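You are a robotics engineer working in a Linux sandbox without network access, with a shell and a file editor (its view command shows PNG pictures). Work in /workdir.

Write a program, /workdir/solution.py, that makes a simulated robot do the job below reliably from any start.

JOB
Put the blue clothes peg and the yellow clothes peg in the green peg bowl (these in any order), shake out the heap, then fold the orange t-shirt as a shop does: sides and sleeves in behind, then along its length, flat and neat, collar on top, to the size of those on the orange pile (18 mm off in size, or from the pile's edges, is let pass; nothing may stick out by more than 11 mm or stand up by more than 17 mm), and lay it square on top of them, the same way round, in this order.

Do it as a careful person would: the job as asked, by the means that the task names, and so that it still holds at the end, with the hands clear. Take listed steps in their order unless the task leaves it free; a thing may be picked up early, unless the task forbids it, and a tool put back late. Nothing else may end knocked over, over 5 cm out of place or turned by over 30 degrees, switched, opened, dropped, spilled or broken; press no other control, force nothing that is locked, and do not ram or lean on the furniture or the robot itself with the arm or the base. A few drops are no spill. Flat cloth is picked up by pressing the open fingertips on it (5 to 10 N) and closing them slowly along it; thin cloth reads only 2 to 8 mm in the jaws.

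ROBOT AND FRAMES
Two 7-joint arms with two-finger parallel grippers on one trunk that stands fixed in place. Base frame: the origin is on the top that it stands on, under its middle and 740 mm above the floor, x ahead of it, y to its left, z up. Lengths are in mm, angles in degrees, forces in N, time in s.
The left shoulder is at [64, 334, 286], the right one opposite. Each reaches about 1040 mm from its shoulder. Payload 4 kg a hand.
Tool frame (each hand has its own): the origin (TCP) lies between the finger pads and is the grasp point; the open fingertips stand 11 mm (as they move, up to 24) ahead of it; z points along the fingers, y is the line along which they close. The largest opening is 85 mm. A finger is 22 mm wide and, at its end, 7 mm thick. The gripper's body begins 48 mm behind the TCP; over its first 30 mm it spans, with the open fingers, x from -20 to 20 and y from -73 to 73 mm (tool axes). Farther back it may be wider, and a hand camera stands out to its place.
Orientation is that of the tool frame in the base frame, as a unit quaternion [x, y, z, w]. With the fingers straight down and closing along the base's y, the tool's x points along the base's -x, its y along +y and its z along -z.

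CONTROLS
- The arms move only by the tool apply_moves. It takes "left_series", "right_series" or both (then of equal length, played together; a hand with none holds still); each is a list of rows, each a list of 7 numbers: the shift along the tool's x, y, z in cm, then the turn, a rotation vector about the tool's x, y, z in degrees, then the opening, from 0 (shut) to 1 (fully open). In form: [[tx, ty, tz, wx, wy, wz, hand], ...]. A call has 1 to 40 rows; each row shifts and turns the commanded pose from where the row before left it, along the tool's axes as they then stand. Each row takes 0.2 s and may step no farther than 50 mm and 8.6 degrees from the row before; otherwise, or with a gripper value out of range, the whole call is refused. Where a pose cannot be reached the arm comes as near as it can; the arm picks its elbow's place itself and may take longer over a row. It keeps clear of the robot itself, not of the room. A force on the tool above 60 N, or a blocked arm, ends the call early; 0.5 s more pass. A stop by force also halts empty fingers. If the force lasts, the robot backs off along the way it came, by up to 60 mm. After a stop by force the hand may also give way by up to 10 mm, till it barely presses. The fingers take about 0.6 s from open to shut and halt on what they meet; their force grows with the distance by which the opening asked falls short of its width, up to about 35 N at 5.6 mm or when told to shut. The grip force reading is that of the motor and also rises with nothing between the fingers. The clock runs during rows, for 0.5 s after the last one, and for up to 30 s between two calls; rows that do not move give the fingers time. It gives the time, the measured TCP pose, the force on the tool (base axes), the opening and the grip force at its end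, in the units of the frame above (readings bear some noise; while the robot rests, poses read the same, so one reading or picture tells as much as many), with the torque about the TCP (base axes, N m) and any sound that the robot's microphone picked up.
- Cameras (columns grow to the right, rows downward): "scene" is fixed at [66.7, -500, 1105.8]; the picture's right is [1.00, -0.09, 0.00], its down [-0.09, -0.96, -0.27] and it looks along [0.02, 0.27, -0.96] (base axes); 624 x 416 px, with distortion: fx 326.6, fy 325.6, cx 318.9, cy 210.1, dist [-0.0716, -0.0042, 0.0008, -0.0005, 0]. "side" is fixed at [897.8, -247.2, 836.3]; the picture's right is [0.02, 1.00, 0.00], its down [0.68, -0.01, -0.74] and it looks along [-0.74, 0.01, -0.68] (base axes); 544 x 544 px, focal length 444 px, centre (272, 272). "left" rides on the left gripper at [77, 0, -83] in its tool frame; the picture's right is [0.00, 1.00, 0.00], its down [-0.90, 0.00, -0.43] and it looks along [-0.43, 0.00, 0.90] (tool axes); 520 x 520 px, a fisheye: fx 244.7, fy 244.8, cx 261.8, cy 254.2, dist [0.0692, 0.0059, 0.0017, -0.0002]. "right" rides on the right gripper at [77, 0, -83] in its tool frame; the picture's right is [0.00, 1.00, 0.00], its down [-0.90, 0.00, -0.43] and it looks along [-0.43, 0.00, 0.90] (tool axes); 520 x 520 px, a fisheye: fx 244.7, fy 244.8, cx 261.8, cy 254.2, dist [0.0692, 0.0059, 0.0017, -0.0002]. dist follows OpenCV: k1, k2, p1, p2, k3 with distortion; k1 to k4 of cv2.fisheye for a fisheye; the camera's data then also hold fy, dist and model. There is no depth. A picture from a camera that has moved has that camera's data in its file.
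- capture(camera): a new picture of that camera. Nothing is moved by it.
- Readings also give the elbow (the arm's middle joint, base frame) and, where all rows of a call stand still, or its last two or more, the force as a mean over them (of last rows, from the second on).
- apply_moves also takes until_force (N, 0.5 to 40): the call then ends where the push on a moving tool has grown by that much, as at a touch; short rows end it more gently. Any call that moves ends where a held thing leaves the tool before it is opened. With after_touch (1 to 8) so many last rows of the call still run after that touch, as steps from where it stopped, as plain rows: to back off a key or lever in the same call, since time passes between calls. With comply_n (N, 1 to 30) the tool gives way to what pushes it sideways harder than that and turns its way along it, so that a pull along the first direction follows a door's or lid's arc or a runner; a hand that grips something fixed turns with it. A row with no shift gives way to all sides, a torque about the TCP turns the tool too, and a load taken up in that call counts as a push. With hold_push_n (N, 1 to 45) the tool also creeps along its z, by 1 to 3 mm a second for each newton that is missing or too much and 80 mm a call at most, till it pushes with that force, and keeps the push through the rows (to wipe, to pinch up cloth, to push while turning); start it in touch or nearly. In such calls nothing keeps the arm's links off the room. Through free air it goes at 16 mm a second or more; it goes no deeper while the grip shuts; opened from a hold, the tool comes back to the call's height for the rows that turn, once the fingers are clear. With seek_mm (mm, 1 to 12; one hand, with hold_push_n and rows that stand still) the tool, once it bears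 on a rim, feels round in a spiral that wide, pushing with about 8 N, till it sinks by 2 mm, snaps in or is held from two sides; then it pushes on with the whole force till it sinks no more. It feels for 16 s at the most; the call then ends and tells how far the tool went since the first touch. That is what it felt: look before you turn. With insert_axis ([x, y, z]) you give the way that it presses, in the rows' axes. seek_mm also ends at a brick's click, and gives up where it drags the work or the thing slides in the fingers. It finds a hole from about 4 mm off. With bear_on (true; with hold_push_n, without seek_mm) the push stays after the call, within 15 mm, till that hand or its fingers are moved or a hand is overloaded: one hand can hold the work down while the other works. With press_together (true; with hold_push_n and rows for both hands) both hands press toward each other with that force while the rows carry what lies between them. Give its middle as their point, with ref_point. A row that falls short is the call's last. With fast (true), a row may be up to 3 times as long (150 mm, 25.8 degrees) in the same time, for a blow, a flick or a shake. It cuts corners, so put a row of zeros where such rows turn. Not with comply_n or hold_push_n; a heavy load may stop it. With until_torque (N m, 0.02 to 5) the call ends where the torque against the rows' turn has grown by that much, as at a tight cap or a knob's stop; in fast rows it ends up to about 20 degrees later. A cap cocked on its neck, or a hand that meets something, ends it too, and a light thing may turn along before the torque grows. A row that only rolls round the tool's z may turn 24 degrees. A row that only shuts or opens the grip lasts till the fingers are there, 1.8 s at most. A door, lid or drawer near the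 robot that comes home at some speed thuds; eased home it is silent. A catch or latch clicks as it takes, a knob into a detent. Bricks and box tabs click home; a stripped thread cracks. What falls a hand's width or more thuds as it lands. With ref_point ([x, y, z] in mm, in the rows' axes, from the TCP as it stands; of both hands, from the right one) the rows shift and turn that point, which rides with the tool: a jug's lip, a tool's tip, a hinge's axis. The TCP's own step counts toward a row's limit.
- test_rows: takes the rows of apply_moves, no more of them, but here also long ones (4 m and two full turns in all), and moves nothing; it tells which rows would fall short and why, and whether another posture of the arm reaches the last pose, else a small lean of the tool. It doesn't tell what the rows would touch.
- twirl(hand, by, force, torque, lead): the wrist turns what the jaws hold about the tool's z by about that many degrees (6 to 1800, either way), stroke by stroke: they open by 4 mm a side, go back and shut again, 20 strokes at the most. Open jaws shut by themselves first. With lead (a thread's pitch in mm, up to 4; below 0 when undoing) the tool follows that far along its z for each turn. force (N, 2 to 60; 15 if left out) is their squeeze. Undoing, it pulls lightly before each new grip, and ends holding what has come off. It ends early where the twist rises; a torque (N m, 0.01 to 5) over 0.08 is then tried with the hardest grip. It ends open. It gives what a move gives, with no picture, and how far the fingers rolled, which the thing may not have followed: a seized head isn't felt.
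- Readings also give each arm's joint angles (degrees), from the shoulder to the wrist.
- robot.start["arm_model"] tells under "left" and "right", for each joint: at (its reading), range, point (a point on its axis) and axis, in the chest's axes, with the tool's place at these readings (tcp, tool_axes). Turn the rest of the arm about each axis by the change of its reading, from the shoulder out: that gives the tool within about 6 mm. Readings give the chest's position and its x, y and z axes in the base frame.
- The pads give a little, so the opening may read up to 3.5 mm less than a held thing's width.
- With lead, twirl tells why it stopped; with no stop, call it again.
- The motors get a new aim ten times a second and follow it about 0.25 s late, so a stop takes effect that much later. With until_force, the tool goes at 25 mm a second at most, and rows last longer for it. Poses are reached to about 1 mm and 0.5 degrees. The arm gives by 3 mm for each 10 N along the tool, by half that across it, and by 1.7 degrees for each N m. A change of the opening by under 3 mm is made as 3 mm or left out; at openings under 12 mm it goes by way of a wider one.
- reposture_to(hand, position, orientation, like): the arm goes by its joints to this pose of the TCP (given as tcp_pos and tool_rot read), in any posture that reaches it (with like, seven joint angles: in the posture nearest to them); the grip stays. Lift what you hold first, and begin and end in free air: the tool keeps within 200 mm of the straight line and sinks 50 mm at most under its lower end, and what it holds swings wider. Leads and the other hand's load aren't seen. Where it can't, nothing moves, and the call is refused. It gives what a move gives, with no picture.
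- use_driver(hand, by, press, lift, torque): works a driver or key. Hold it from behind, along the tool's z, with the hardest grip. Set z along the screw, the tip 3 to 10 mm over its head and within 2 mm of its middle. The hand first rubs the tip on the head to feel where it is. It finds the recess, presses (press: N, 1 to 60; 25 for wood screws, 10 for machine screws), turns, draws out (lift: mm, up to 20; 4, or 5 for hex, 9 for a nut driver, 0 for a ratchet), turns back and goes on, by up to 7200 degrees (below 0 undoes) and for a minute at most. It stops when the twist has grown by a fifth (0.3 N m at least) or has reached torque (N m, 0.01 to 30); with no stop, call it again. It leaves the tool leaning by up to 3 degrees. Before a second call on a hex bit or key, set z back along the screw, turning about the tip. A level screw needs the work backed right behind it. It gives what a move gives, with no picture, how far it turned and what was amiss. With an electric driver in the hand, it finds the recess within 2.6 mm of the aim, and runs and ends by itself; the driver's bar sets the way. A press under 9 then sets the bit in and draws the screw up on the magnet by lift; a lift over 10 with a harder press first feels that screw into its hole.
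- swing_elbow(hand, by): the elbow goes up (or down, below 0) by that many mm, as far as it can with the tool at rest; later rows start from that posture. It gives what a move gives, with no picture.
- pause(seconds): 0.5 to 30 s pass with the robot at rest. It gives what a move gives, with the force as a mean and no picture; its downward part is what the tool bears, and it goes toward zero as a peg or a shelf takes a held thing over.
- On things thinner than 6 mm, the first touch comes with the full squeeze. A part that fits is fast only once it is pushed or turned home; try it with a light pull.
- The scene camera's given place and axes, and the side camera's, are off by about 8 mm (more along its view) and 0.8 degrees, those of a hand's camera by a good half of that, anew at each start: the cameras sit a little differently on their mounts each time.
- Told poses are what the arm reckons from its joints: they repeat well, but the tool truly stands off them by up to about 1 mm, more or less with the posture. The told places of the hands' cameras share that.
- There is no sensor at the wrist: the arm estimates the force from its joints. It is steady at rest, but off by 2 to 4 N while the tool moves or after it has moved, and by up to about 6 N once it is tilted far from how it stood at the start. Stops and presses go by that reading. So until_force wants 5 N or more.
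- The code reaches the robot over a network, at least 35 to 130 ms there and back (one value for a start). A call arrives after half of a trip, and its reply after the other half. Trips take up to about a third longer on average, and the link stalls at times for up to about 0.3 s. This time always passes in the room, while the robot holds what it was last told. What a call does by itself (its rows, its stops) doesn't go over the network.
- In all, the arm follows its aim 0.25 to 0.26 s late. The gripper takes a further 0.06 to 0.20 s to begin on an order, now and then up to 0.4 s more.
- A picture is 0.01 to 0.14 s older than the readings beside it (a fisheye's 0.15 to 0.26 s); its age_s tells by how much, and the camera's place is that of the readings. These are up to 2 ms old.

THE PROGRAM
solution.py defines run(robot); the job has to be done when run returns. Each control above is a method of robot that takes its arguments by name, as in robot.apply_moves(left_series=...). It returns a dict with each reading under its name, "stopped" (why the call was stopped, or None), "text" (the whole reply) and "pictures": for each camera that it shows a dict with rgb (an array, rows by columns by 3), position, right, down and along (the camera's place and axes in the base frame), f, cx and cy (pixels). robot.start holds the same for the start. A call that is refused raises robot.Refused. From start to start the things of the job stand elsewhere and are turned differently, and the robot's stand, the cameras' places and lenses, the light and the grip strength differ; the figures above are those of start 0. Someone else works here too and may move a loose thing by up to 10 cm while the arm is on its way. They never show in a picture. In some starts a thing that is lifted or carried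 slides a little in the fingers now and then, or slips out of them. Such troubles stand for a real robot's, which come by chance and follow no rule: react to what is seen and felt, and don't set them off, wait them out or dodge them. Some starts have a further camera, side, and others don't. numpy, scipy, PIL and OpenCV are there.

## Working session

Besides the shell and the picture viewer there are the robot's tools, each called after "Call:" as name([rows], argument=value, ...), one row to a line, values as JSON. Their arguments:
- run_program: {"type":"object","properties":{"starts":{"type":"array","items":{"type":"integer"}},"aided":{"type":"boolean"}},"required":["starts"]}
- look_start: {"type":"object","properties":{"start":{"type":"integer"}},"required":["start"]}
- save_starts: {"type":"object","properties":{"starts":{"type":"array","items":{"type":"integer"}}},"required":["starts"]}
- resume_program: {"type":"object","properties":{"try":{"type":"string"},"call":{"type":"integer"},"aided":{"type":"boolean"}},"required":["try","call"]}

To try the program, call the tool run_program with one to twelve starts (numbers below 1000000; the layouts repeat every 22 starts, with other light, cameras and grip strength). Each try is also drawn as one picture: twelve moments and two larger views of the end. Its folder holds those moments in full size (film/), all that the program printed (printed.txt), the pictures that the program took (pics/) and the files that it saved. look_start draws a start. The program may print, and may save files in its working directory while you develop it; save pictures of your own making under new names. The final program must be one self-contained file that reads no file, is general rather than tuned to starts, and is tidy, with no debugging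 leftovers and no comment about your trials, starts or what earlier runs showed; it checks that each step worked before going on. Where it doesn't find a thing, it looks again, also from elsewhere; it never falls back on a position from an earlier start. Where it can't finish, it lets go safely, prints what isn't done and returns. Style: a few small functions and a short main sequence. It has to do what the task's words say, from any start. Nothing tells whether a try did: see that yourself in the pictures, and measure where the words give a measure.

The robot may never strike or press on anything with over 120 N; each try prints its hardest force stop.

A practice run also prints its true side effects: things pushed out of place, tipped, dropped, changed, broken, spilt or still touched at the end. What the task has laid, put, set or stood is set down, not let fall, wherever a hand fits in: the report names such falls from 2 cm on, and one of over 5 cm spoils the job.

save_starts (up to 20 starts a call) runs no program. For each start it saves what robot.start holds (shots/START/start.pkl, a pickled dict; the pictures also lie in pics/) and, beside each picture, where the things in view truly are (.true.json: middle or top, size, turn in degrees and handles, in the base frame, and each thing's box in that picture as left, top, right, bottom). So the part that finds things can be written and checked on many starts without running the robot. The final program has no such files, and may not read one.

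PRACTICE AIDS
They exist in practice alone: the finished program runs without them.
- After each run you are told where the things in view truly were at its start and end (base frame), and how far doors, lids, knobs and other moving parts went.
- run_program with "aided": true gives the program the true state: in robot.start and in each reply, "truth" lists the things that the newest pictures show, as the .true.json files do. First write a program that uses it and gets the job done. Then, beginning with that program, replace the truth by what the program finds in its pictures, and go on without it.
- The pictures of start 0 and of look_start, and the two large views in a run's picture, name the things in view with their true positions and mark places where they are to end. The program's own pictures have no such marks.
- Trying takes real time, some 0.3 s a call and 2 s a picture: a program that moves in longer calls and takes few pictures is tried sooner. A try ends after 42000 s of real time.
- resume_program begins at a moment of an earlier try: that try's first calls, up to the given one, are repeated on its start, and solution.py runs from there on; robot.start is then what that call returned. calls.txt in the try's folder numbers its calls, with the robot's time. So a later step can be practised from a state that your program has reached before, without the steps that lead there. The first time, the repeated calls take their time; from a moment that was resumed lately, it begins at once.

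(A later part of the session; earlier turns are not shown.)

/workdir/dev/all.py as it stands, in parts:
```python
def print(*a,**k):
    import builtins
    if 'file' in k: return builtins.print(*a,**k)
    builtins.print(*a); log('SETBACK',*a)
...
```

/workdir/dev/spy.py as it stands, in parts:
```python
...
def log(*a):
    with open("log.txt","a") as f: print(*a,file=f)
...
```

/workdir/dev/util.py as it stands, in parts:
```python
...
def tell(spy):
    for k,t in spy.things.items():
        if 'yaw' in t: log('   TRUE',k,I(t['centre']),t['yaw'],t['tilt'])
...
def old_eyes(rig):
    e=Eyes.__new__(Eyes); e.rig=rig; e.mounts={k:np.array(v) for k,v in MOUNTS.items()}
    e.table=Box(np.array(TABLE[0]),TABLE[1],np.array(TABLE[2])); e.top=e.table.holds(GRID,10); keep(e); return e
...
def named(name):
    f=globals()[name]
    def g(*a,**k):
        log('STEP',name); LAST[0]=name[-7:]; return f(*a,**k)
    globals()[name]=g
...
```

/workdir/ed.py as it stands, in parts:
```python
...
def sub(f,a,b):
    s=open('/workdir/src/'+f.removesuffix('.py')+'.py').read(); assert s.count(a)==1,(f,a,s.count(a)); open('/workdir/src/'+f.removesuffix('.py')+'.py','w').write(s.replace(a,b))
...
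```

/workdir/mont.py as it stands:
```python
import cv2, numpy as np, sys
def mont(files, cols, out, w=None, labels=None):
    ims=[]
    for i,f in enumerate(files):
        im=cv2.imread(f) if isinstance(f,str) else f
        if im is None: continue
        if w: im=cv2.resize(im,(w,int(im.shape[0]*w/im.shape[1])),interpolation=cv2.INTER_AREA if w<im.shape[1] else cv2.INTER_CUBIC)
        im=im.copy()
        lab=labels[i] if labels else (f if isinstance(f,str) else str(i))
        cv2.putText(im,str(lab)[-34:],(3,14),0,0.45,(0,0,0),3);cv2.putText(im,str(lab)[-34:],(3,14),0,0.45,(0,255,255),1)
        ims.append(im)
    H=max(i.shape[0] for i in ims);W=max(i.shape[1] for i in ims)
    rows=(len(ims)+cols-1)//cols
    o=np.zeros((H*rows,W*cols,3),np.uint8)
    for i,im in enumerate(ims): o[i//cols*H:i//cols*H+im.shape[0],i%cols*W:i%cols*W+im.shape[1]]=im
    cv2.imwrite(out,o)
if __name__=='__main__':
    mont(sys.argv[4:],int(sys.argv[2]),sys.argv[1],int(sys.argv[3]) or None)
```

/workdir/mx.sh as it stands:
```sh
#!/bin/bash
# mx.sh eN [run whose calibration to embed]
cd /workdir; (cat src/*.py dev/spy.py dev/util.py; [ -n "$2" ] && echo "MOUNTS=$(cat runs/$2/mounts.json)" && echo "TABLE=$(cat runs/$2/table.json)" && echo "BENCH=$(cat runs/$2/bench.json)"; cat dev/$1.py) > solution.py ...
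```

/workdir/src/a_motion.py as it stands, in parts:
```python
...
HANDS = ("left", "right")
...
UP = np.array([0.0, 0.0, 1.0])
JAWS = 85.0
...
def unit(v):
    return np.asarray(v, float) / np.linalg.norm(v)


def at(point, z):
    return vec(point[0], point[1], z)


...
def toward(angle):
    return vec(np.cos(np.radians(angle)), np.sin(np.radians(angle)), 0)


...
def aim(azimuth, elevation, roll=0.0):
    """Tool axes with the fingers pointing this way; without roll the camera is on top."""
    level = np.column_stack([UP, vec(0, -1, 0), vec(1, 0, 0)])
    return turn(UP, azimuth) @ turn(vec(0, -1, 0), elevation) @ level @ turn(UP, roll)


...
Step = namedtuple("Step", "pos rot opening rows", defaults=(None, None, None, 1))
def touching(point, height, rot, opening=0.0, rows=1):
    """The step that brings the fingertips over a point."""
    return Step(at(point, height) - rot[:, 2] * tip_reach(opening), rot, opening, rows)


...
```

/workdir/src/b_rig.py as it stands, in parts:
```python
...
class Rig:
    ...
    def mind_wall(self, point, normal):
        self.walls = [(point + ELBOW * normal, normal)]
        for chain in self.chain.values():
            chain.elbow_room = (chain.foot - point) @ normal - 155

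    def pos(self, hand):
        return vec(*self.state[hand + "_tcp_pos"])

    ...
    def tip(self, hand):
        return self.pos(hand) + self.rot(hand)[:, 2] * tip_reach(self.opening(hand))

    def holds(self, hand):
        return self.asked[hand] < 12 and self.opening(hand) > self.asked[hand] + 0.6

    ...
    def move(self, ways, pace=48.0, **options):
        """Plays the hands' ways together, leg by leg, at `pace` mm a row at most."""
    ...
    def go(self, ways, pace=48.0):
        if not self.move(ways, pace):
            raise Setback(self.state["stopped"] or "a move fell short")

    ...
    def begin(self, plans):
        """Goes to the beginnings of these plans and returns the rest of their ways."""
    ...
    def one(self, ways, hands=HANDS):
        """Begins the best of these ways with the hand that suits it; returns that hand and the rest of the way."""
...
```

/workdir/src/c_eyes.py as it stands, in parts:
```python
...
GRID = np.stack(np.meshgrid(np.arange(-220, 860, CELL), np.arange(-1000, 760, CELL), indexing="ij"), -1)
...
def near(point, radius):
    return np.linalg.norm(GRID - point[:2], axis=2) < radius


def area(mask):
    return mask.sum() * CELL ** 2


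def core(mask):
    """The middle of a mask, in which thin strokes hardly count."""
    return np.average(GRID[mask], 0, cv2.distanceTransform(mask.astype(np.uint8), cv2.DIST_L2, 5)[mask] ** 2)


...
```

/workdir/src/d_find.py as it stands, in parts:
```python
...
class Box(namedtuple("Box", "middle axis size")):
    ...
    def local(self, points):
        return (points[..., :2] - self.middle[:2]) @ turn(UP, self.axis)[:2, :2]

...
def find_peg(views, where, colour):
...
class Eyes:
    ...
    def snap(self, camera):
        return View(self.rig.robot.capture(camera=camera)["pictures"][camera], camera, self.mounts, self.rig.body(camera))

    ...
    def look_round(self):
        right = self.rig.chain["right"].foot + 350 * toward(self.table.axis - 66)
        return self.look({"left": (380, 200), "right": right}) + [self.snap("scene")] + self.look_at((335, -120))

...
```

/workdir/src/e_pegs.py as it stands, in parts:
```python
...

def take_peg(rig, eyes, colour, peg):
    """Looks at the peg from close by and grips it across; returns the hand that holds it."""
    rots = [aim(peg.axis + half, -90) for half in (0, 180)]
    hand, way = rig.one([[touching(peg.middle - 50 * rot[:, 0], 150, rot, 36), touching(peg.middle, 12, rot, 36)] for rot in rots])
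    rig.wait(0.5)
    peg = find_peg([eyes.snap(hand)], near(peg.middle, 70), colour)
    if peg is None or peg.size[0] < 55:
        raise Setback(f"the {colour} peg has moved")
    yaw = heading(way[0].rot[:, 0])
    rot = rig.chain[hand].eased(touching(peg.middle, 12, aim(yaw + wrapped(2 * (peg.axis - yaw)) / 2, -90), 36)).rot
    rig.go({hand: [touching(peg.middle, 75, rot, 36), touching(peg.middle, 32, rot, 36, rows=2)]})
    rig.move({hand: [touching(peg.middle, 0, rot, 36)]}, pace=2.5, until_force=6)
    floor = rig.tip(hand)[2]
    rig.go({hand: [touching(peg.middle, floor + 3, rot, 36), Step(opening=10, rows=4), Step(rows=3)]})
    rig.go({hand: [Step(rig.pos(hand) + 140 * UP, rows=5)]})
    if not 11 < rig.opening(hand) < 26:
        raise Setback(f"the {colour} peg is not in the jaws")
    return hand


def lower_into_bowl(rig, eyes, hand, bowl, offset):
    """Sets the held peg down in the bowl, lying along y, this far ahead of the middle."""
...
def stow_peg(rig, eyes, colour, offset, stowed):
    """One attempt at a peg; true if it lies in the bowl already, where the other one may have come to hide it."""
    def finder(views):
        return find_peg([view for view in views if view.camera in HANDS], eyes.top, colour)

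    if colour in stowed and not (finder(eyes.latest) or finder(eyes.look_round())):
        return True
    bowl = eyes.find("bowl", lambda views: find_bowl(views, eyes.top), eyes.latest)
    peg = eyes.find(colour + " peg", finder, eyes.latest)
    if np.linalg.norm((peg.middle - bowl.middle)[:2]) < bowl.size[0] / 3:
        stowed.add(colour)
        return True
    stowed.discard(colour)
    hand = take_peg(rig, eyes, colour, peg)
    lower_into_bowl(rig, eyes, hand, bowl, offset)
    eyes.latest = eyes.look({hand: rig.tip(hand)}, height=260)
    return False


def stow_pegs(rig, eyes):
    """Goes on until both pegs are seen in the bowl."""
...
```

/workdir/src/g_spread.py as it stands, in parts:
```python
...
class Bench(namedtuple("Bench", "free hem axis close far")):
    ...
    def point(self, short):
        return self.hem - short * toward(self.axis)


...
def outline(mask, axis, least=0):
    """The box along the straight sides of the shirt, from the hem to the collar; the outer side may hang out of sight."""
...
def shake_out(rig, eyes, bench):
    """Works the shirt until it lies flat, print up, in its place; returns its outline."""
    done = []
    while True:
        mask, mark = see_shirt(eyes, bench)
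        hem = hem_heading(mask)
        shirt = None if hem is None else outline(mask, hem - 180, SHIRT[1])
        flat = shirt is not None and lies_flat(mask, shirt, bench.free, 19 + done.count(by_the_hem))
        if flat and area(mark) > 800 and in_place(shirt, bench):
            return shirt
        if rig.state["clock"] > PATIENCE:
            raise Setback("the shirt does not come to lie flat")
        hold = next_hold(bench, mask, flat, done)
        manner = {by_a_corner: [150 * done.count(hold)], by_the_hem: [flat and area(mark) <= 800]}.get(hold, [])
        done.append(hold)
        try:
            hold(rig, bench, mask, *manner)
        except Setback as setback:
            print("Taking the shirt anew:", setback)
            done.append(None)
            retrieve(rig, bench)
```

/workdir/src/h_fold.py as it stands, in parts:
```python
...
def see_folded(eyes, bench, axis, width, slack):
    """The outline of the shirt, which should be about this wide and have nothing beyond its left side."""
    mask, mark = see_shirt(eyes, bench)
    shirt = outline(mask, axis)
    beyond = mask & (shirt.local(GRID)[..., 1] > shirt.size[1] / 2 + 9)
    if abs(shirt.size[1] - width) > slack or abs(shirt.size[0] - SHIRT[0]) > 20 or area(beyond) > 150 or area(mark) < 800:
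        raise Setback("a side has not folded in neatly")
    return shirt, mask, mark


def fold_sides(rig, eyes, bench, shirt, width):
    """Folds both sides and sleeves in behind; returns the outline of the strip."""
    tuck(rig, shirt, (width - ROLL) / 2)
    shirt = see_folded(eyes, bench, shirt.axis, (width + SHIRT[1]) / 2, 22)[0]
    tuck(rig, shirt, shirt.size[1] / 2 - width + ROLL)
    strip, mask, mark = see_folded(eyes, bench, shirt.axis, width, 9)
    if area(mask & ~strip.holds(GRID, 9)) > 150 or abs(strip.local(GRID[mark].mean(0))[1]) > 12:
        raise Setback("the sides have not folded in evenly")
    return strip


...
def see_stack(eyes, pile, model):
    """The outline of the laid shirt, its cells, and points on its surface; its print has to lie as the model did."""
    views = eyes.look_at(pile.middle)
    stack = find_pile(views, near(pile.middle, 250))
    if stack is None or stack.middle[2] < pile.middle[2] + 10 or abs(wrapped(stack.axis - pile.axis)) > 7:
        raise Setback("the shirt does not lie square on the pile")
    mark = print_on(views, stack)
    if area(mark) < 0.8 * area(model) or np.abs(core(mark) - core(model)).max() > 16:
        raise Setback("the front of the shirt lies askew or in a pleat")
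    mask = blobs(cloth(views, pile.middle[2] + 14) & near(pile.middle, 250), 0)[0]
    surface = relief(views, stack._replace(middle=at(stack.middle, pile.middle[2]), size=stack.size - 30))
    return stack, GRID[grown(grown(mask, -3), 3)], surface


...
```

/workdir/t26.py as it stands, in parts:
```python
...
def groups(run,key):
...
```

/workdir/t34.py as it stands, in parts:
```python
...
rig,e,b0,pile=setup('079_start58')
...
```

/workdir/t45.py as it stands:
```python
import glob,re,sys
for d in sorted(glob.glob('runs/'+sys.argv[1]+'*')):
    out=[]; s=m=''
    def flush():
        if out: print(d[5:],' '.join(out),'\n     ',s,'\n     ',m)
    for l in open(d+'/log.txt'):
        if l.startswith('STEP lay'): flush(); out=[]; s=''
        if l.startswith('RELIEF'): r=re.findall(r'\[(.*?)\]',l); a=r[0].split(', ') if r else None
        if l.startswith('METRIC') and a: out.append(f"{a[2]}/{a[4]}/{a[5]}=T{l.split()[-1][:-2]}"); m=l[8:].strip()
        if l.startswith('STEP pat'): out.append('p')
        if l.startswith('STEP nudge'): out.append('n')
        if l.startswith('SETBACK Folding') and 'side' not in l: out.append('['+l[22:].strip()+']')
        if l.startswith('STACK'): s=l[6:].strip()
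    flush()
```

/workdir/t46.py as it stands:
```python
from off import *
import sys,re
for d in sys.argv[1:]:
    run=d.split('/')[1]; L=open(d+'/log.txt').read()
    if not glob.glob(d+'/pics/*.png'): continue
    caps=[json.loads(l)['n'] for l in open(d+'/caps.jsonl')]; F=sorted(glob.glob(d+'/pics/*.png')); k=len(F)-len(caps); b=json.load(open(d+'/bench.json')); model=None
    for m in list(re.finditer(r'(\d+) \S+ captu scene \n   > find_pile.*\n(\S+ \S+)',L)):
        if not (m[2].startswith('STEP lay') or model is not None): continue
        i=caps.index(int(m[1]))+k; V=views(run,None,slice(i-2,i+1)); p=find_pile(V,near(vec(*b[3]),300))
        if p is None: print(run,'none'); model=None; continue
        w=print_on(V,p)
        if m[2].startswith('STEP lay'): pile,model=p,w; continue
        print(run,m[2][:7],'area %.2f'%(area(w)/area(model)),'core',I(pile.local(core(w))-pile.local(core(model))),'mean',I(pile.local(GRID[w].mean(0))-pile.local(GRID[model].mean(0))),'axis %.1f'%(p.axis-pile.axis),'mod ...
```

```bash
cd /workdir && cat ed.py && python3 - <<'E'
from ed import *
sub('src/e_pegs.py','''def take_peg(rig, eyes, colour, peg):''','''def grip_low(rig, hand, point, rot, wide, tight):
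    """Feels for the surface beside a thing and closes the fingers just above it."""
    rig.go({hand: [touching(point, 75, rot, wide), touching(point, 32, rot, wide, rows=2)]})
    rig.move({hand: [touching(point, 0, rot, wide)]}, pace=2.5, until_force=6)
    closed = touching(point, rig.tip(hand)[2] + 2, rot, tight, rows=4)
    rig.go({hand: [Step(closed.pos), closed, Step(rows=3)]})


def draw_clear(rig, peg, bowl):
    """Takes a peg that lies along the bowl's side by its ends, and draws it away."""
    hand, way = rig.one([[touching(peg.middle, z, aim(peg.axis + quarter, -90), JAWS) for z in (150, 12)] for quarter in (90, -90)])
    grip_low(rig, hand, peg.middle, way[0].rot, JAWS, peg.size[0] - 6)
    clear = rig.pos(hand) + 30 * unit(at(peg.middle - bowl.middle, 0))
    rig.go({hand: [Step(clear, rows=5), Step(opening=JAWS, rows=4), Step(clear + 140 * UP)]})
    return hand


def take_peg(rig, eyes, colour, peg):''')
sub('src/e_pegs.py','''    rig.go({hand: [touching(peg.middle, 75, rot, 36), touching(peg.middle, 32, rot, 36, rows=2)]})
    rig.move({hand: [touching(peg.middle, 0, rot, 36)]}, pace=2.5, until_force=6)
    floor = rig.tip(hand)[2]
    rig.go({hand: [touching(peg.middle, floor + 3, rot, 36), Step(opening=10, rows=4), Step(rows=3)]})
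''','''    grip_low(rig, hand, peg.middle, rot, 36, 10)
''')
sub('src/e_pegs.py','''    hand = take_peg(rig, eyes, colour, peg)
    lower_into_bowl(rig, eyes, hand, bowl, offset)
''','''    if np.linalg.norm(np.maximum(np.abs(peg.local(bowl.middle)) - (11, 27), 0)) < bowl.size[0] / 2:
        hand = draw_clear(rig, peg, bowl)
    else:
        hand = take_peg(rig, eyes, colour, peg)
        lower_into_bowl(rig, eyes, hand, bowl, offset)
''')
E
cat dev/e23.py; cat runs/083_start147/bench.json; grep -h "find_peg\|find_bowl" runs/083_start40/log.txt | head
```

```text
import re
def sub(f,a,b):
    s=open('/workdir/src/'+f.removesuffix('.py')+'.py').read(); assert s.count(a)==1,(f,a,s.count(a)); open('/workdir/src/'+f.removesuffix('.py')+'.py','w').write(s.replace(a,b))
def fn(f,name,new):
    s=open('/workdir/src/'+f.removesuffix('.py')+'.py').read(); m=re.search(r'^def '+name+r'\(.*?(?=\n\n\n|\Z)',s,re.S|re.M); assert m,name
    open('/workdir/src/'+f.removesuffix('.py')+'.py','w').write(s[:m.start()]+new.strip('\n')+('\n' if m.end()==len(s) else '')+s[m.end():])

def trial(robot,strip,pile,along,half,splay,stages,opening=50,after=None,drift=8):
    rig,spy,eyes,_,bench=resumed(robot)
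    grip = Bar(strip.point(along, 0), 0, strip.axis + 180, half, 0, splay)
    facing = grip.facing + wrapped(pile.axis + 1.5 - grip.facing)
    def over(along, height, lean, splay, half, toe=0):
        return Bar(pile.point(along, 0), pile.middle[2] + height, facing, half, lean, splay, toe)
    s,h=stages[0][3:5]
    route = [grip._replace(height=90), grip._replace(height=260, splay=s, half=h),
             Bar(grip.middle + vec(30, -20, 0), 290, (grip.facing + facing) / 2, h, 0, s),
             Bar(grip.middle + vec(30, 0, 0), 310, facing, h, 20, s)]+[over(*a) for a in stages]
    ways = pinch(rig, begin_bars(rig, [descent(grip, opening) + route + letting_go(route[-1], drift * toward(facing))]))
    for h in HANDS: log('ROT',h,[I(np.degrees(np.arcsin(w.rot[:2,2]))) for w in [rig.here(h)]+ways[h][:-3]])
    stepwise(rig,ways,[0,5,7,4+len(stages)],44)
    rig.go(part(ways, -3))
    def see(name):
        V=eyes.look_at(pile.middle); side(rig); st=find_pile(V,near(pile.middle,250)) or pile
        p=relief(V,st._replace(middle=at(st.middle,49),size=st.size-30)); log('RELIEF',I(np.percentile(p[:,2],[1,10,50,90,99])),I(pile.local(p[p[:,2].argmax()])))
        close_shot(V[1:2],pile.middle,70,name,true_pile(spy)); metrics()
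    see('end1')
    if after: after(rig,pile); see('end2')
S17=Box(vec(340,-51,0),-92,vec(490,202)),Box(vec(373,312,49),4.1,vec(230,210))
@guarded
def run(robot):
    rig,spy,eyes,_,bench=resumed(robot); strip,pile=S17
    grip = Bar(strip.point(11, 0), 0, strip.axis + 180, 52, 0, 18)
    facing = grip.facing + wrapped(pile.axis +1.5 - grip.facing); s=27;h=52
    route = [grip._replace(height=90), grip._replace(height=260, splay=s, half=h),
             Bar(grip.middle + vec(30, -20, 0), 290, (grip.facing + facing) / 2, h, 0, s),
             Bar(grip.middle + vec(30, 0, 0), 310, facing, h, 20, s),Bar(pile.point(-145,0),299,facing,h,30,s)]
    ways=begin_bars(rig,[[grip._replace(height=170)]+route])
    rig.go(part(ways,0,1))
    rec=[]
    class R:
        def apply_moves(s,**k): rec.append(k); return rig.state
    rig.robot=R(); rig.move(part(ways,1),44); rig.robot=spy
    k=rec[0]
    for i in range(len(k['left_series'])):
        q={h:rig.joints(h) for h in HANDS}
        rig.state=spy.apply_moves(**{n:r[i:i+1] for n,r in k.items()})
        log('DEV',i,*[(I(np.degrees(rig.joints(h)[0])),I(np.degrees(rig.joints(h)-rig.chain[h].solve(q[h],rig.pos(h),rig.rot(h),6)[0])[0,2])) for h in HANDS],I(rig.state['left_elbow']),round(rig.room('left',rig.joints('left'),rig.standing('right'))[0][0],2))
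        if rig.state['left_elbow'][1]>540: break
[[621.1396705445869, -7.342480953914588, 0.0], 66.37510052681594, 670, [313.7324136975988, 99.15530511607797, 44.22661962267182], 46.37510052681594, [231.7302473483143, 208.00805307526338], [313.7324136975988, 99.15530511607797, 44.22661962267182]]   > find_bowl [289, 45, 45] ax0.0 [112, 112]
   > find_bowl [289, 45, 45] ax0.0 [112, 112]
   > find_peg [408, 48, 20] ax80.0 [65, 18]
   > find_peg [409, 48, 20] ax79.5 [71, 19]
   > find_bowl [289, 45, 45] ax0.0 [116, 116]
   > find_bowl [289, 45, 45] ax0.0 [115, 115]
   > find_peg [279, 42, 20] ax90.2 [72, 18]
   > find_bowl [289, 45, 45] ax0.0 [115, 115]
   > find_peg [469, 50, 20] ax105.0 [72, 26]
   > find_peg [469, 50, 20] ax103.2 [72, 21]Traceback (most recent call last):
  File "<stdin>", line 2, in <module>
  File "/workdir/ed.py", line 3, in sub
    s=open('/workdir/src/'+f.removesuffix('.py')+'.py').read(); assert s.count(a)==1,(f,a,s.count(a)); open('/workdir/src/'+f.removesuffix('.py')+'.py','w').write(s.replace(a,b))
      ~~~~^^^^^^^^^^^^^^^^^^^^^^^^^^^^^^^^^^^^^^^^^^^^^
FileNotFoundError: [Errno 2] No such file or directory: '/workdir/src/src/e_pegs.py'
```

```bash
cd /workdir && python3 - <<'E'
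from ed import *
sub('e_pegs.py','''def take_peg(rig, eyes, colour, peg):''','''def grip_low(rig, hand, point, rot, wide, tight):
    """Feels for the surface beside a thing and closes the fingers just above it."""
    rig.go({hand: [touching(point, 75, rot, wide), touching(point, 32, rot, wide, rows=2)]})
    rig.move({hand: [touching(point, 0, rot, wide)]}, pace=2.5, until_force=6)
    closed = touching(point, rig.tip(hand)[2] + 2, rot, tight, rows=4)
    rig.go({hand: [Step(closed.pos), closed, Step(rows=3)]})


def draw_clear(rig, peg, bowl):
    """Takes a peg that lies along the bowl's side by its ends, and draws it away."""
    hand, way = rig.one([[touching(peg.middle, z, aim(peg.axis + quarter, -90), JAWS) for z in (150, 12)] for quarter in (90, -90)])
    grip_low(rig, hand, peg.middle, way[0].rot, JAWS, peg.size[0] - 6)
    clear = rig.pos(hand) + 30 * unit(at(peg.middle - bowl.middle, 0))
    rig.go({hand: [Step(clear, rows=5), Step(opening=JAWS, rows=4), Step(clear + 140 * UP)]})
    return hand


def take_peg(rig, eyes, colour, peg):''')
sub('e_pegs.py','''    rig.go({hand: [touching(peg.middle, 75, rot, 36), touching(peg.middle, 32, rot, 36, rows=2)]})
    rig.move({hand: [touching(peg.middle, 0, rot, 36)]}, pace=2.5, until_force=6)
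    floor = rig.tip(hand)[2]
    rig.go({hand: [touching(peg.middle, floor + 3, rot, 36), Step(opening=10, rows=4), Step(rows=3)]})
''','''    grip_low(rig, hand, peg.middle, rot, 36, 10)
''')
sub('e_pegs.py','''    hand = take_peg(rig, eyes, colour, peg)
    lower_into_bowl(rig, eyes, hand, bowl, offset)
''','''    if np.linalg.norm(np.maximum(np.abs(peg.local(bowl.middle)) - (11, 27), 0)) < bowl.size[0] / 2:
        hand = draw_clear(rig, peg, bowl)
    else:
        hand = take_peg(rig, eyes, colour, peg)
        lower_into_bowl(rig, eyes, hand, bowl, offset)
''')
sub('e_pegs.py','''    peg = find_peg([eyes.snap(hand)], near(peg.middle, 70), colour)
    if peg is None or peg.size[0] < 55:''','''    before, peg = peg, find_peg([eyes.snap(hand)], near(peg.middle, 70), colour)
    if peg is None or peg.size[0] < 55 or np.linalg.norm(peg.middle - before.middle) > 15:''')
E
cat > dev/e24.py <<'E'
for _n in ('take_peg','draw_clear'): named(_n)
@guarded
def run(robot):
    rig,spy=begin(robot); eyes=old_eyes(rig)
    rig.mind_wall(eyes.table.point(-eyes.table.size[0] / 2, 0), toward(eyes.table.axis))
    eyes.latest=eyes.look_round()
    stow_pegs(rig,eyes); tell(spy)
E
./mx.sh e24 083_start147
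# how far apart are the far and the close sighting of a peg, normally?
python3 - <<'E'
import re,glob,numpy as np
D=[]
for f in glob.glob('/workdir/runs/0[78]*/log.txt'):
    L=open(f).read()
    for m in re.finditer(r'find_peg \[(-?\d+), (-?\d+), 20\] ax\S+ \[(\d+).*\nSTEP take_peg\n(?:(?!.*find_peg).*\n)*?.*find_peg \[(-?\d+), (-?\d+), 20\] ax\S+ \[(\d+)',L):
        a=list(map(int,m.groups())); D.append((round(np.hypot(a[0]-a[3],a[1]-a[4])),a[2],a[5]))
D=np.array(D); print(len(D),np.sort(D[:,0])[-25:],np.percentile(D[:,1],[0,5,50,95,100]),np.percentile(D[:,2],[0,5,50,95,100]))
E
```

```text
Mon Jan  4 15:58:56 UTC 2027
78 [  2   2   2   2   2   2   3   3   3   3   3   3   3   3   4   4   4   4
   5   6   6  14 338 395 408] [33. 60. 67. 73. 89.] [51.   64.85 69.   72.   75.  ]
```

Call:
resume_program(try="083_start147", call=37, aided=true)

```text
start 147: the program ran to its end; ended at 214 s after 71 calls; force stops 0; side effects: none; picture: runs/084_start147/film.png
truly, at the start (base frame, mm): blue clothes peg middle [198.0, 256.0, 20.0], turned 124.0 degrees; green peg bowl middle [115.0, 170.0, 32.0], turned 136.0 degrees; yellow clothes peg middle [240.0, 300.0, 20.0], turned 148.0 degrees; orange t-shirt middle [589.0, -372.0, 35.0], its own corners (two of the hem, then the upper outer ends) [[633.0, -306.0, 2.0], [611.0, -382.0, 2.0], [494.0, -336.0, 1.0], [681.0, -357.0, 3.0]], the middle of its top edge [497.0, -427.0, 2.0], 18% lying open; folded orange t-shirt middle [313.0, 98.0, 43.0], turned 137.0 degrees; folded orange t-shirt middle [313.0, 90.0, 22.0], turned 135.0 degrees; shirt board middle [261.0, 141.0, 6.0], turned 136.0 degrees
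truly, at the end (base frame, mm): blue clothes peg middle [112.0, 170.0, 26.0], turned -107.0 degrees; green peg bowl middle [115.0, 170.0, 32.0], turned 136.0 degrees; yellow clothes peg middle [128.0, 168.0, 28.0], turned 76.0 degrees; orange t-shirt middle [589.0, -372.0, 35.0], its own corners (two of the hem, then the upper outer ends) [[633.0, -306.0, 2.0], [611.0, -382.0, 2.0], [494.0, -336.0, 1.0], [681.0, -357.0, 3.0]], the middle of its top edge [497.0, -427.0, 2.0], 18% lying open; folded orange t-shirt middle [313.0, 98.0, 43.0], turned 137.0 degrees; folded orange t-shirt middle [313.0, 90.0, 22.0], turned 135.0 degrees; shirt board middle [261.0, 141.0, 6.0], turned 136.0 degrees
truly, parts that move: light switch rocker turns from -7 (shut) to 7 (open) degrees: 7 at the start, 7 to 7 on the way, 7 at the end
Taking the peg anew: the blue peg has moved
```

```bash
cd /workdir && grep -v "plan \|captu\|pause\|  T " runs/084_start147/log.txt | cut -c1-170 | head -70
```

```text
1 [69|2] apply   L[309,229,400] o49.9 F[0,0,1] q[18,-4,-3,94,0,93,1]
2 [70|3] apply   R[451,-477,403] o49.9 F[1,1,2] q[1,20,39,69,-16,101,16]
7 [74|7] apply   R[463,-227,403] o50.4 F[1,1,0] q[35,17,25,70,-2,97,3]
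8 [76|9] apply   L[284,78,400] o49.9 F[0,1,1] q[30,-4,-16,94,-2,80,2]
   > find_bowl [116, 172, 45] ax0.0 [113, 113]
   > find_peg [170, 216, 20] ax118.5 [67, 22]
STEP draw_clear
13 [82|15] apply   L[370,412,400] o49.9 F[1,1,1] q[1,0,16,89,0,91,0]
14 [90|20] repos   R[170,216,162] o49.9 F[2,-1,-1] q[77,40,-3,75,2,64,128]
15 [91|21] apply   R[170,216,161] o85.2 F[2,1,-2] q[76,41,-4,75,2,64,129]
16 [92|22] apply   R[170,216,43] o85.2 F[1,1,-1] q[77,50,-3,82,3,49,128]
17 [95|25] apply  stopped in row 10 (right hand): the force on the tool changed by as much as was asked; the R[170,216,24] o85.2 F[1,0,1] q[77,51,-3,82,3,46,127]
18 [97|28] apply   R[170,217,34] o72.0 F[2,1,0] q[76,51,-4,81,3,48,128]
19 [102|31] apply   R[192,235,172] o85.2 F[2,2,-1] q[74,43,-4,68,3,70,130]
20 [109|36] repos   R[175,160,259] o85.2 F[2,1,-2] q[77,30,0,75,0,77,0]
21 [111|37] apply   R[174,160,261] o85.2 F[1,2,-1] q[77,30,0,75,0,77,0]
   > find_bowl [114, 170, 45] ax0.0 [116, 116]
   > find_peg [194, 235, 20] ax118.4 [69, 19]
STEP take_peg
24 [117|42] repos   R[370,-414,400] o85.2 F[1,1,-2] q[45,16,88,86,-19,102,27]
25 [118|43] apply   R[370,-414,400] o85.2 F[0,0,-2] q[45,16,88,86,-19,102,27]
26 [127|49] repos   L[219,191,173] o49.9 F[1,-1,1] q[28,1,-9,134,-3,48,-154]
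27 [128|50] apply   L[220,190,173] o36.0 F[1,0,1] q[28,1,-10,134,-3,48,-154]
   > find_peg [193, 232, 20] ax118.3 [69, 18]
30 [131|53] apply   L[196,225,53] o36.0 F[0,1,1] q[48,29,3,139,7,30,-170]
31 [133|54] apply  stopped in row 9 (left hand): the force on the tool changed by as much as was asked; the c L[197,226,37] o36.0 F[1,0,1] q[56,32,13,140,-2,26,-160]
32 [136|57] apply   L[197,225,40] o16.1 F[0,1,0] q[57,32,14,140,-4,27,-158]
33 [137|59] apply   L[197,225,180] o16.1 F[0,0,0] q[64,7,20,130,4,61,-165]
34 reposture_to REFUSED it found no way there; nothing moved
35 [146|68] repos   L[369,413,400] o16.1 F[2,-1,0] q[3,0,19,89,0,91,1]
36 [147|69] apply   L[369,413,400] o16.1 F[1,-1,1] q[3,0,18,89,0,90,0]
37 [150|73] apply   L[119,240,193] o15.6 F[1,2,1] q[37,-1,-18,136,-1,65,36]
   > find_bowl [116, 171, 45] ax0.0 [114, 114]
40 [153|77] apply   L[103,163,82] o15.6 F[-1,2,1] q[72,24,-10,138,10,38,-1]
41 [155|79] apply  stopped in row 8 (left hand): the force on the tool changed by as much as was asked; the c L[103,164,69] o15.6 F[-1,2,2] q[72,26,-10,138,11,34,-2]
42 [158|82] apply   L[102,164,193] o26.4 F[-1,1,0] q[68,6,-14,128,4,64,6]
43 [160|83] apply   L[123,96,260] o26.4 F[-1,2,-1] q[67,15,-11,105,2,87,-3]
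   > find_bowl [115, 173, 45] ax0.0 [114, 114]
   > find_peg [116, 175, 20] ax72.9 [74, 19]
   > find_bowl [115, 173, 45] ax0.0 [114, 114]
   > find_peg [240, 299, 20] ax149.6 [72, 33]
STEP take_peg
46 [165|87] repos   L[203,324,173] o26.4 F[2,0,0] q[6,3,5,136,-1,57,30]
47 [166|88] apply   L[203,324,173] o36.5 F[2,0,-1] q[6,3,5,136,0,58,30]
   > find_peg [239, 301, 20] ax148.2 [71, 20]
50 [169|91] apply   L[245,298,54] o36.5 F[0,0,2] q[18,28,2,139,7,29,9]
51 [171|93] apply  stopped in row 9 (left hand): the force on the tool changed by as much as was asked; the c L[246,298,37] o36.5 F[0,0,2] q[18,31,2,140,8,24,9]
52 [174|95] apply   L[246,298,40] o16.1 F[0,1,0] q[18,31,2,139,8,26,8]
53 [176|97] apply   L[245,298,180] o16.1 F[1,1,-1] q[16,7,0,129,5,60,12]
54 [178|100] apply   L[118,242,192] o16.1 F[1,2,1] q[39,1,-24,136,3,65,26]
   > find_bowl [116, 171, 45] ax0.0 [114, 114]
57 [181|103] apply   L[128,164,83] o16.1 F[-1,2,2] q[56,25,-24,136,20,40,-8]
58 [184|106] apply  stopped in row 12 (left hand): the force on the tool changed by as much as was asked; the  L[129,164,60] o16.1 F[0,2,3] q[59,30,-21,138,24,35,-11]
59 [187|109] apply   L[129,163,192] o25.7 F[1,1,0] q[48,8,-30,127,8,64,7]
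60 [189|111] apply   L[156,108,260] o25.7 F[-2,1,0] q[47,16,-24,105,4,86,-6]
   > find_peg [-203, -3, 20] ax88.0 [74, 35]
   > find_bowl [114, 173, 45] ax0.0 [114, 114]
   > find_peg [-203, -3, 20] ax88.0 [74, 35]
STEP take_peg
63 [201|119] repos   R[-204,-53,173] o85.2 F[2,0,0] q[128,20,-7,110,3,51,-49]
64 [202|120] apply   R[-204,-53,173] o36.7 F[2,1,0] q[128,20,-7,110,3,50,-49]
   > find_peg None
67 [205|123] apply   L[156,108,260] o49.7 F[-1,1,0] q[47,16,-24,105,4,86,-6]
68 [207|124] apply   R[-204,-53,230] o50.9 F[2,0,-1] q[127,15,-8,104,3,61,-48]
69 [209|126] apply   L[308,230,401] o49.7 F[-1,-1,2] q[20,-5,-2,94,0,93,0]
70 [212|128] repos  stopped (right hand): the arm was blocked (forearm on something outside); the commanded po R[-138,-99,358] o50.4 F[2,3,-1] q[119,-15,1,113,-13,64,-54]
71 [214|130] apply  stopped in row 3 (right hand): the arm was blocked (forearm on something outside); the com R[-110,-118,359] o50.9 F[2,2,-3] q[121,-19,5,115,-12,67,-57
Traceback (most recent call last):
  File "solution.py", line 825, in stow_pegs
    if all(stow_peg(rig, eyes, colour, offset, stowed) for colour, offset in (("blue", -13), ("yellow", 13))):
```

```bash
cd /workdir && tail -42 runs/084_start147/log.txt | cut -c1-200; ls runs/084_start147/pics | tail -8
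```

```text
    if all(stow_peg(rig, eyes, colour, offset, stowed) for colour, offset in (("blue", -13), ("yellow", 13))):
           ~~~~~~~~^^^^^^^^^^^^^^^^^^^^^^^^^^^^^^^^^^^
  File "solution.py", line 814, in stow_peg
    hand = take_peg(rig, eyes, colour, peg)
  File "solution.py", line 1456, in g
    log('STEP',name); LAST[0]=name[-7:]; return f(*a,**k)
                                                ~^^^^^^^^
  File "solution.py", line 772, in take_peg
    raise Setback(f"the {colour} peg has moved")
<run_path>.Setback: the blue peg has moved

During handling of the above exception, another exception occurred:

Traceback (most recent call last):
  File "solution.py", line 1408, in run
    try: f(robot)
         ~^^^^^^^
  File "solution.py", line 1499, in run
    stow_pegs(rig,eyes); tell(spy)
    ~~~~~~~~~^^^^^^^^^^
  File "solution.py", line 830, in stow_pegs
    eyes.latest = eyes.look_round()
                  ~~~~~~~~~~~~~~~^^
  File "solution.py", line 730, in look_round
    return self.look({"left": (380, 200), "right": right}) + [self.snap("scene")] + self.look_at((335, -120))
           ~~~~~~~~~^^^^^^^^^^^^^^^^^^^^^^^^^^^^^^^^^^^^^^
  File "solution.py", line 722, in look
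    self.rig.both([choices])
    ~~~~~~~~~~~~~^^^^^^^^^^^
  File "solution.py", line 385, in both
    return self.begin(best[1])
           ~~~~~~~~~~^^^^^^^^^
  File "solution.py", line 347, in begin
    tracks[hand] = self.enter(hand, plans[hand], tracks.get(OTHER[hand]))
                   ~~~~~~~~~~^^^^^^^^^^^^^^^^^^^^^^^^^^^^^^^^^^^^^^^^^^^^
  File "solution.py", line 334, in enter
    self.go({hand: [first]})
    ~~~~~~~^^^^^^^^^^^^^^^^^
  File "solution.py", line 249, in go
    raise Setback(self.state["stopped"] or "a move fell short")
<run_path>.Setback: stopped in row 3 (right hand): the arm was blocked (forearm on something outside); the commanded pose is now the measured one

108_left.json
108_left.png
116_left.json
116_left.png
123_left.json
123_left.png
128_right.json
128_right.png
```

```bash
cd /workdir && python3 mont.py /tmp/m.png 2 700 runs/084_start147/pics/123_left.png runs/084_start147/pics/128_right.png
```

```text
(no output)
```

View /tmp/m.png

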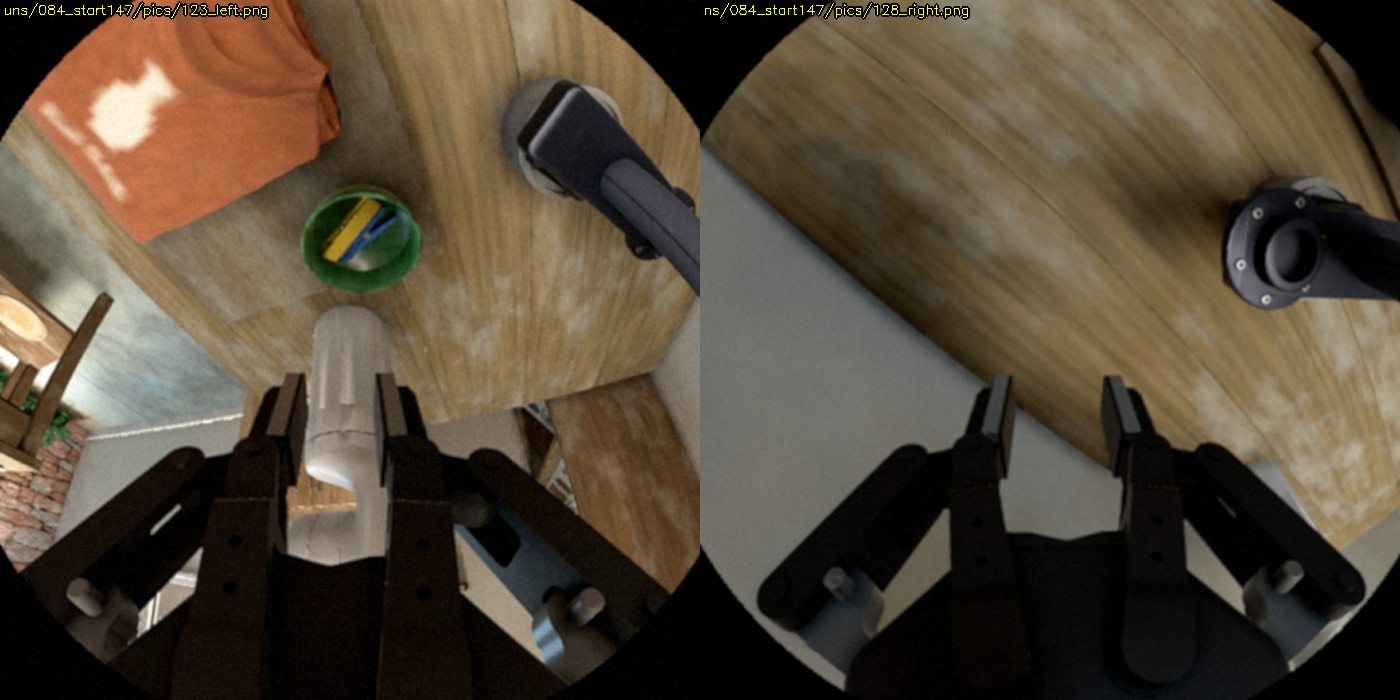

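```bash
cd /workdir && python3 - <<'E'
from ed import *
sub('e_pegs.py','''return find_peg([view for view in views if view.camera in HANDS], eyes.top, colour)''','''return find_peg([view for view in views if view.camera in HANDS], eyes.top & (GRID[..., 0] > 10), colour)''')
sub('h_fold.py','area(beyond) > 150','area(beyond) > 250')
sub('h_fold.py','''area(mask & ~strip.holds(GRID, 9)) > 150 or abs(strip.local(GRID[mark].mean(0))[1]) > 12''','''area(mask & ~strip.holds(GRID, 9)) > 250 or abs(strip.local(core(mark))[1]) > 16''')
sub('h_fold.py','''area(mark) < 0.8 * area(model) or np.abs(core(mark) - core(model)).max() > 16''','''area(mark) < 0.75 * area(model) or np.abs(core(mark) - core(model)).max() > 21''')
sub('g_spread.py','''            return shirt
''','''            return shirt._replace(middle=shirt.point(0, np.clip(shirt.local(core(mark))[1], -4, 10)))
''')
sub('g_spread.py','''returns its outline."""
    done''','''returns its outline, centred on the print."""
    done''')
E
./py t46.py runs/083_start169 runs/083_start147 runs/083_start168 2>&1 | tail -30; python3 t45.py 083_start169; python3 t45.py 083_start147; python3 seq.py 083
```

```text
083_start169 RELIEF  area 0.84 core [-1, 13] mean [0, 13] axis -1.5 model at [33, -6]
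083_start169 SETBACK area 0.77 core [1, 18] mean [1, 18] axis 1.8 model at [33, -6]
083_start169 RELIEF  area 0.98 core [-1, 10] mean [-3, 10] axis -1.5 model at [33, -6]
083_start147 RELIEF  area 1.03 core [-2, 15] mean [-2, 15] axis -1.3 model at [33, -6]
083_start169 78/87/87=T88 n 77/84/93=T89 n 77/86/98=T89 n 77/87/87=T89 p 77/95/98=T87 p 77/84/90=T84 [the shirt does not lie neatly on the pile] 77/83/83=T84 
      off [[2, 17], [-6, 2], [7, 15]] out [14, 13] 
      fold [[108, -101], [111, 106]] w 207 loose [[-109, -95], [-119, 102]] w 197 hem [[-110, -37], [-124, 62]] neck [-110, 19] top 84.0
083_start169 [the front of the shirt lies askew or in a pleat] 81/88/99=T90 
       
      fold [[113, -95], [115, 101]] w 195 loose [[-103, -100], [-114, 116]] w 216 hem [[-109, -54], [-113, 75]] neck [-110, 18] top 90.0
083_start169 75/109/111=T88 n 73/93/103=T90 n 75/91/102=T90 n 75/93/93=T91 p 75/87/87=T88 p 73/82/84=T84 p 73/84/84=T84 p 73/81/87=T84 [the shirt does not lie neatly on the pile] 73/82/82=T84 
      off [[0, 13], [-7, -16], [7, 29]] out [6, 9] 
      fold [[105, -106], [108, 109]] w 214 loose [[-124, -98], [-111, 116]] w 215 hem [[-125, -61], [-109, 73]] neck [-117, 7] top 84.0
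083_start147 76/87/88=T89 n 78/88/88=T89 n 78/88/88=T89 p 76/85/87=T88 p 75/82/82=T87 
      off [[1, 8], [-11, -1], [11, 9]] out [10, 3] 
      fold [[105, -100], [117, 102]] w 202 loose [[-120, -98], [-106, 116]] w 215 hem [[-121, -53], [-97, 64]] neck [-115, 17] top 87.0
083_146  CEEDS CDS CEEDSH(473,346-)H(472,346+)ttL!X CEDSH(479,346-)H(none) CE! CEEDSH(none) CEEDS CEEDS C!
083_147 !!!! CDSH(475,352+)ttLnnpp
083_168  CEEDSH(472,346-)H(461,346+)U CEEDS CD! CEEDS CDSH(469,346+)tt!X CEDSH(468,346-)H(458,346+)UH(471,346+)tt!
083_169 ! CDSH(477,354+)ttLnnnpp!X CDSH(467,349+)ttL!X CDSH(448,354+)UH(469,349+)ttLnnnpppp!X CDSH(474,354-)H! CEDSH(465,357-)UH(476,354-)H! CDS!
083_40  CDSH(478,352+)ttLpp
083_42  CDSH(479,352+)ttLnp
083_45  CEDS CEDSH(470,352+)ttL
083_46  CDSH(476,350+)ttLp
083_51  CEDSH(473,346-)H(483,346+)t!X CDSH(471,348+)ttL!X CEDSH(478,349-)H(479,348+)ttLpppp
083_52  CDSH(472,352+)ttLpp
```

```bash
cd /workdir && python3 - <<'E'
import re,glob,numpy as np
R={}
for f in sorted(glob.glob('runs/07[6-9]*/log.txt')+glob.glob('runs/08*/log.txt')):
    s=int(re.search(r'start(\d+)',f)[1]); L=open(f).read()
    for part in L.split('STEP lay_on_pile')[1:]:
        m=re.search(r'METRIC.*',part.split('STEP by_')[0])
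        if not m: continue
        v=list(map(float,re.findall(r'-?\d+\.?\d*',m[0])))
        fold=(v[1]+v[3])/2; loose=(v[6]+v[8])/2; hem=(v[11]+v[13])/2
        R.setdefault({14:14,15:15}.get(s%22,0),[]).append([s,fold,loose,hem,v[15],v[4],v[9],v[0]-v[2]])
np.set_printoptions(suppress=True,precision=1,linewidth=150)
for k,a in R.items():
    a=np.array(a); print(k,len(a),'start fold loose hem neck wfold wloose skew'); print(np.median(a,0),a.std(0))
    if k: print(a)
E
```

```text
0 24 start fold loose hem neck wfold wloose skew
[ 39.5  -2.    1.5  -4.8   5.5 201.5 203.   -6. ] [ 8.2  2.8  8.9 10.1  8.8  6.8 15.6  5.7]
14 3 start fold loose hem neck wfold wloose skew
[ 58.    1.5 -14.  -38.5 -10.  193.  217.    9. ] [41.5  3.6  7.7 28.1 28.2  7.3 11.6  8.1]
[[ 58.    7.5 -18.  -51.5  29.  193.  240.    9. ]
 [ 58.    1.5 -14.  -38.5 -40.  192.  214.   11. ]
 [146.   -1.    0.   13.5 -10.  208.  217.   -7. ]]
15 7 start fold loose hem neck wfold wloose skew
[147.    2.    5.   14.5  15.  202.  217.   -2. ] [ 28.1  99.6 158.2 103.4 164.6   7.5  16.6  24.6]
[[ 103.     2.5    5.    22.5   15.   202.   218.     1. ]
 [ 103.     3.    -1.    21.    10.   190.   252.     5. ]
 [ 125.  -282.5 -445.  -279.  -455.   190.   198.    66. ]
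 [ 147.     1.    13.    14.5   17.   203.   220.   -13. ]
 [ 169.     2.     4.5   14.    21.   206.   199.    -3. ]
 [ 169.     3.     8.    10.5   18.   195.   216.    -2. ]
 [ 169.     2.    11.5   15.    10.   211.   217.    -5. ]]
```

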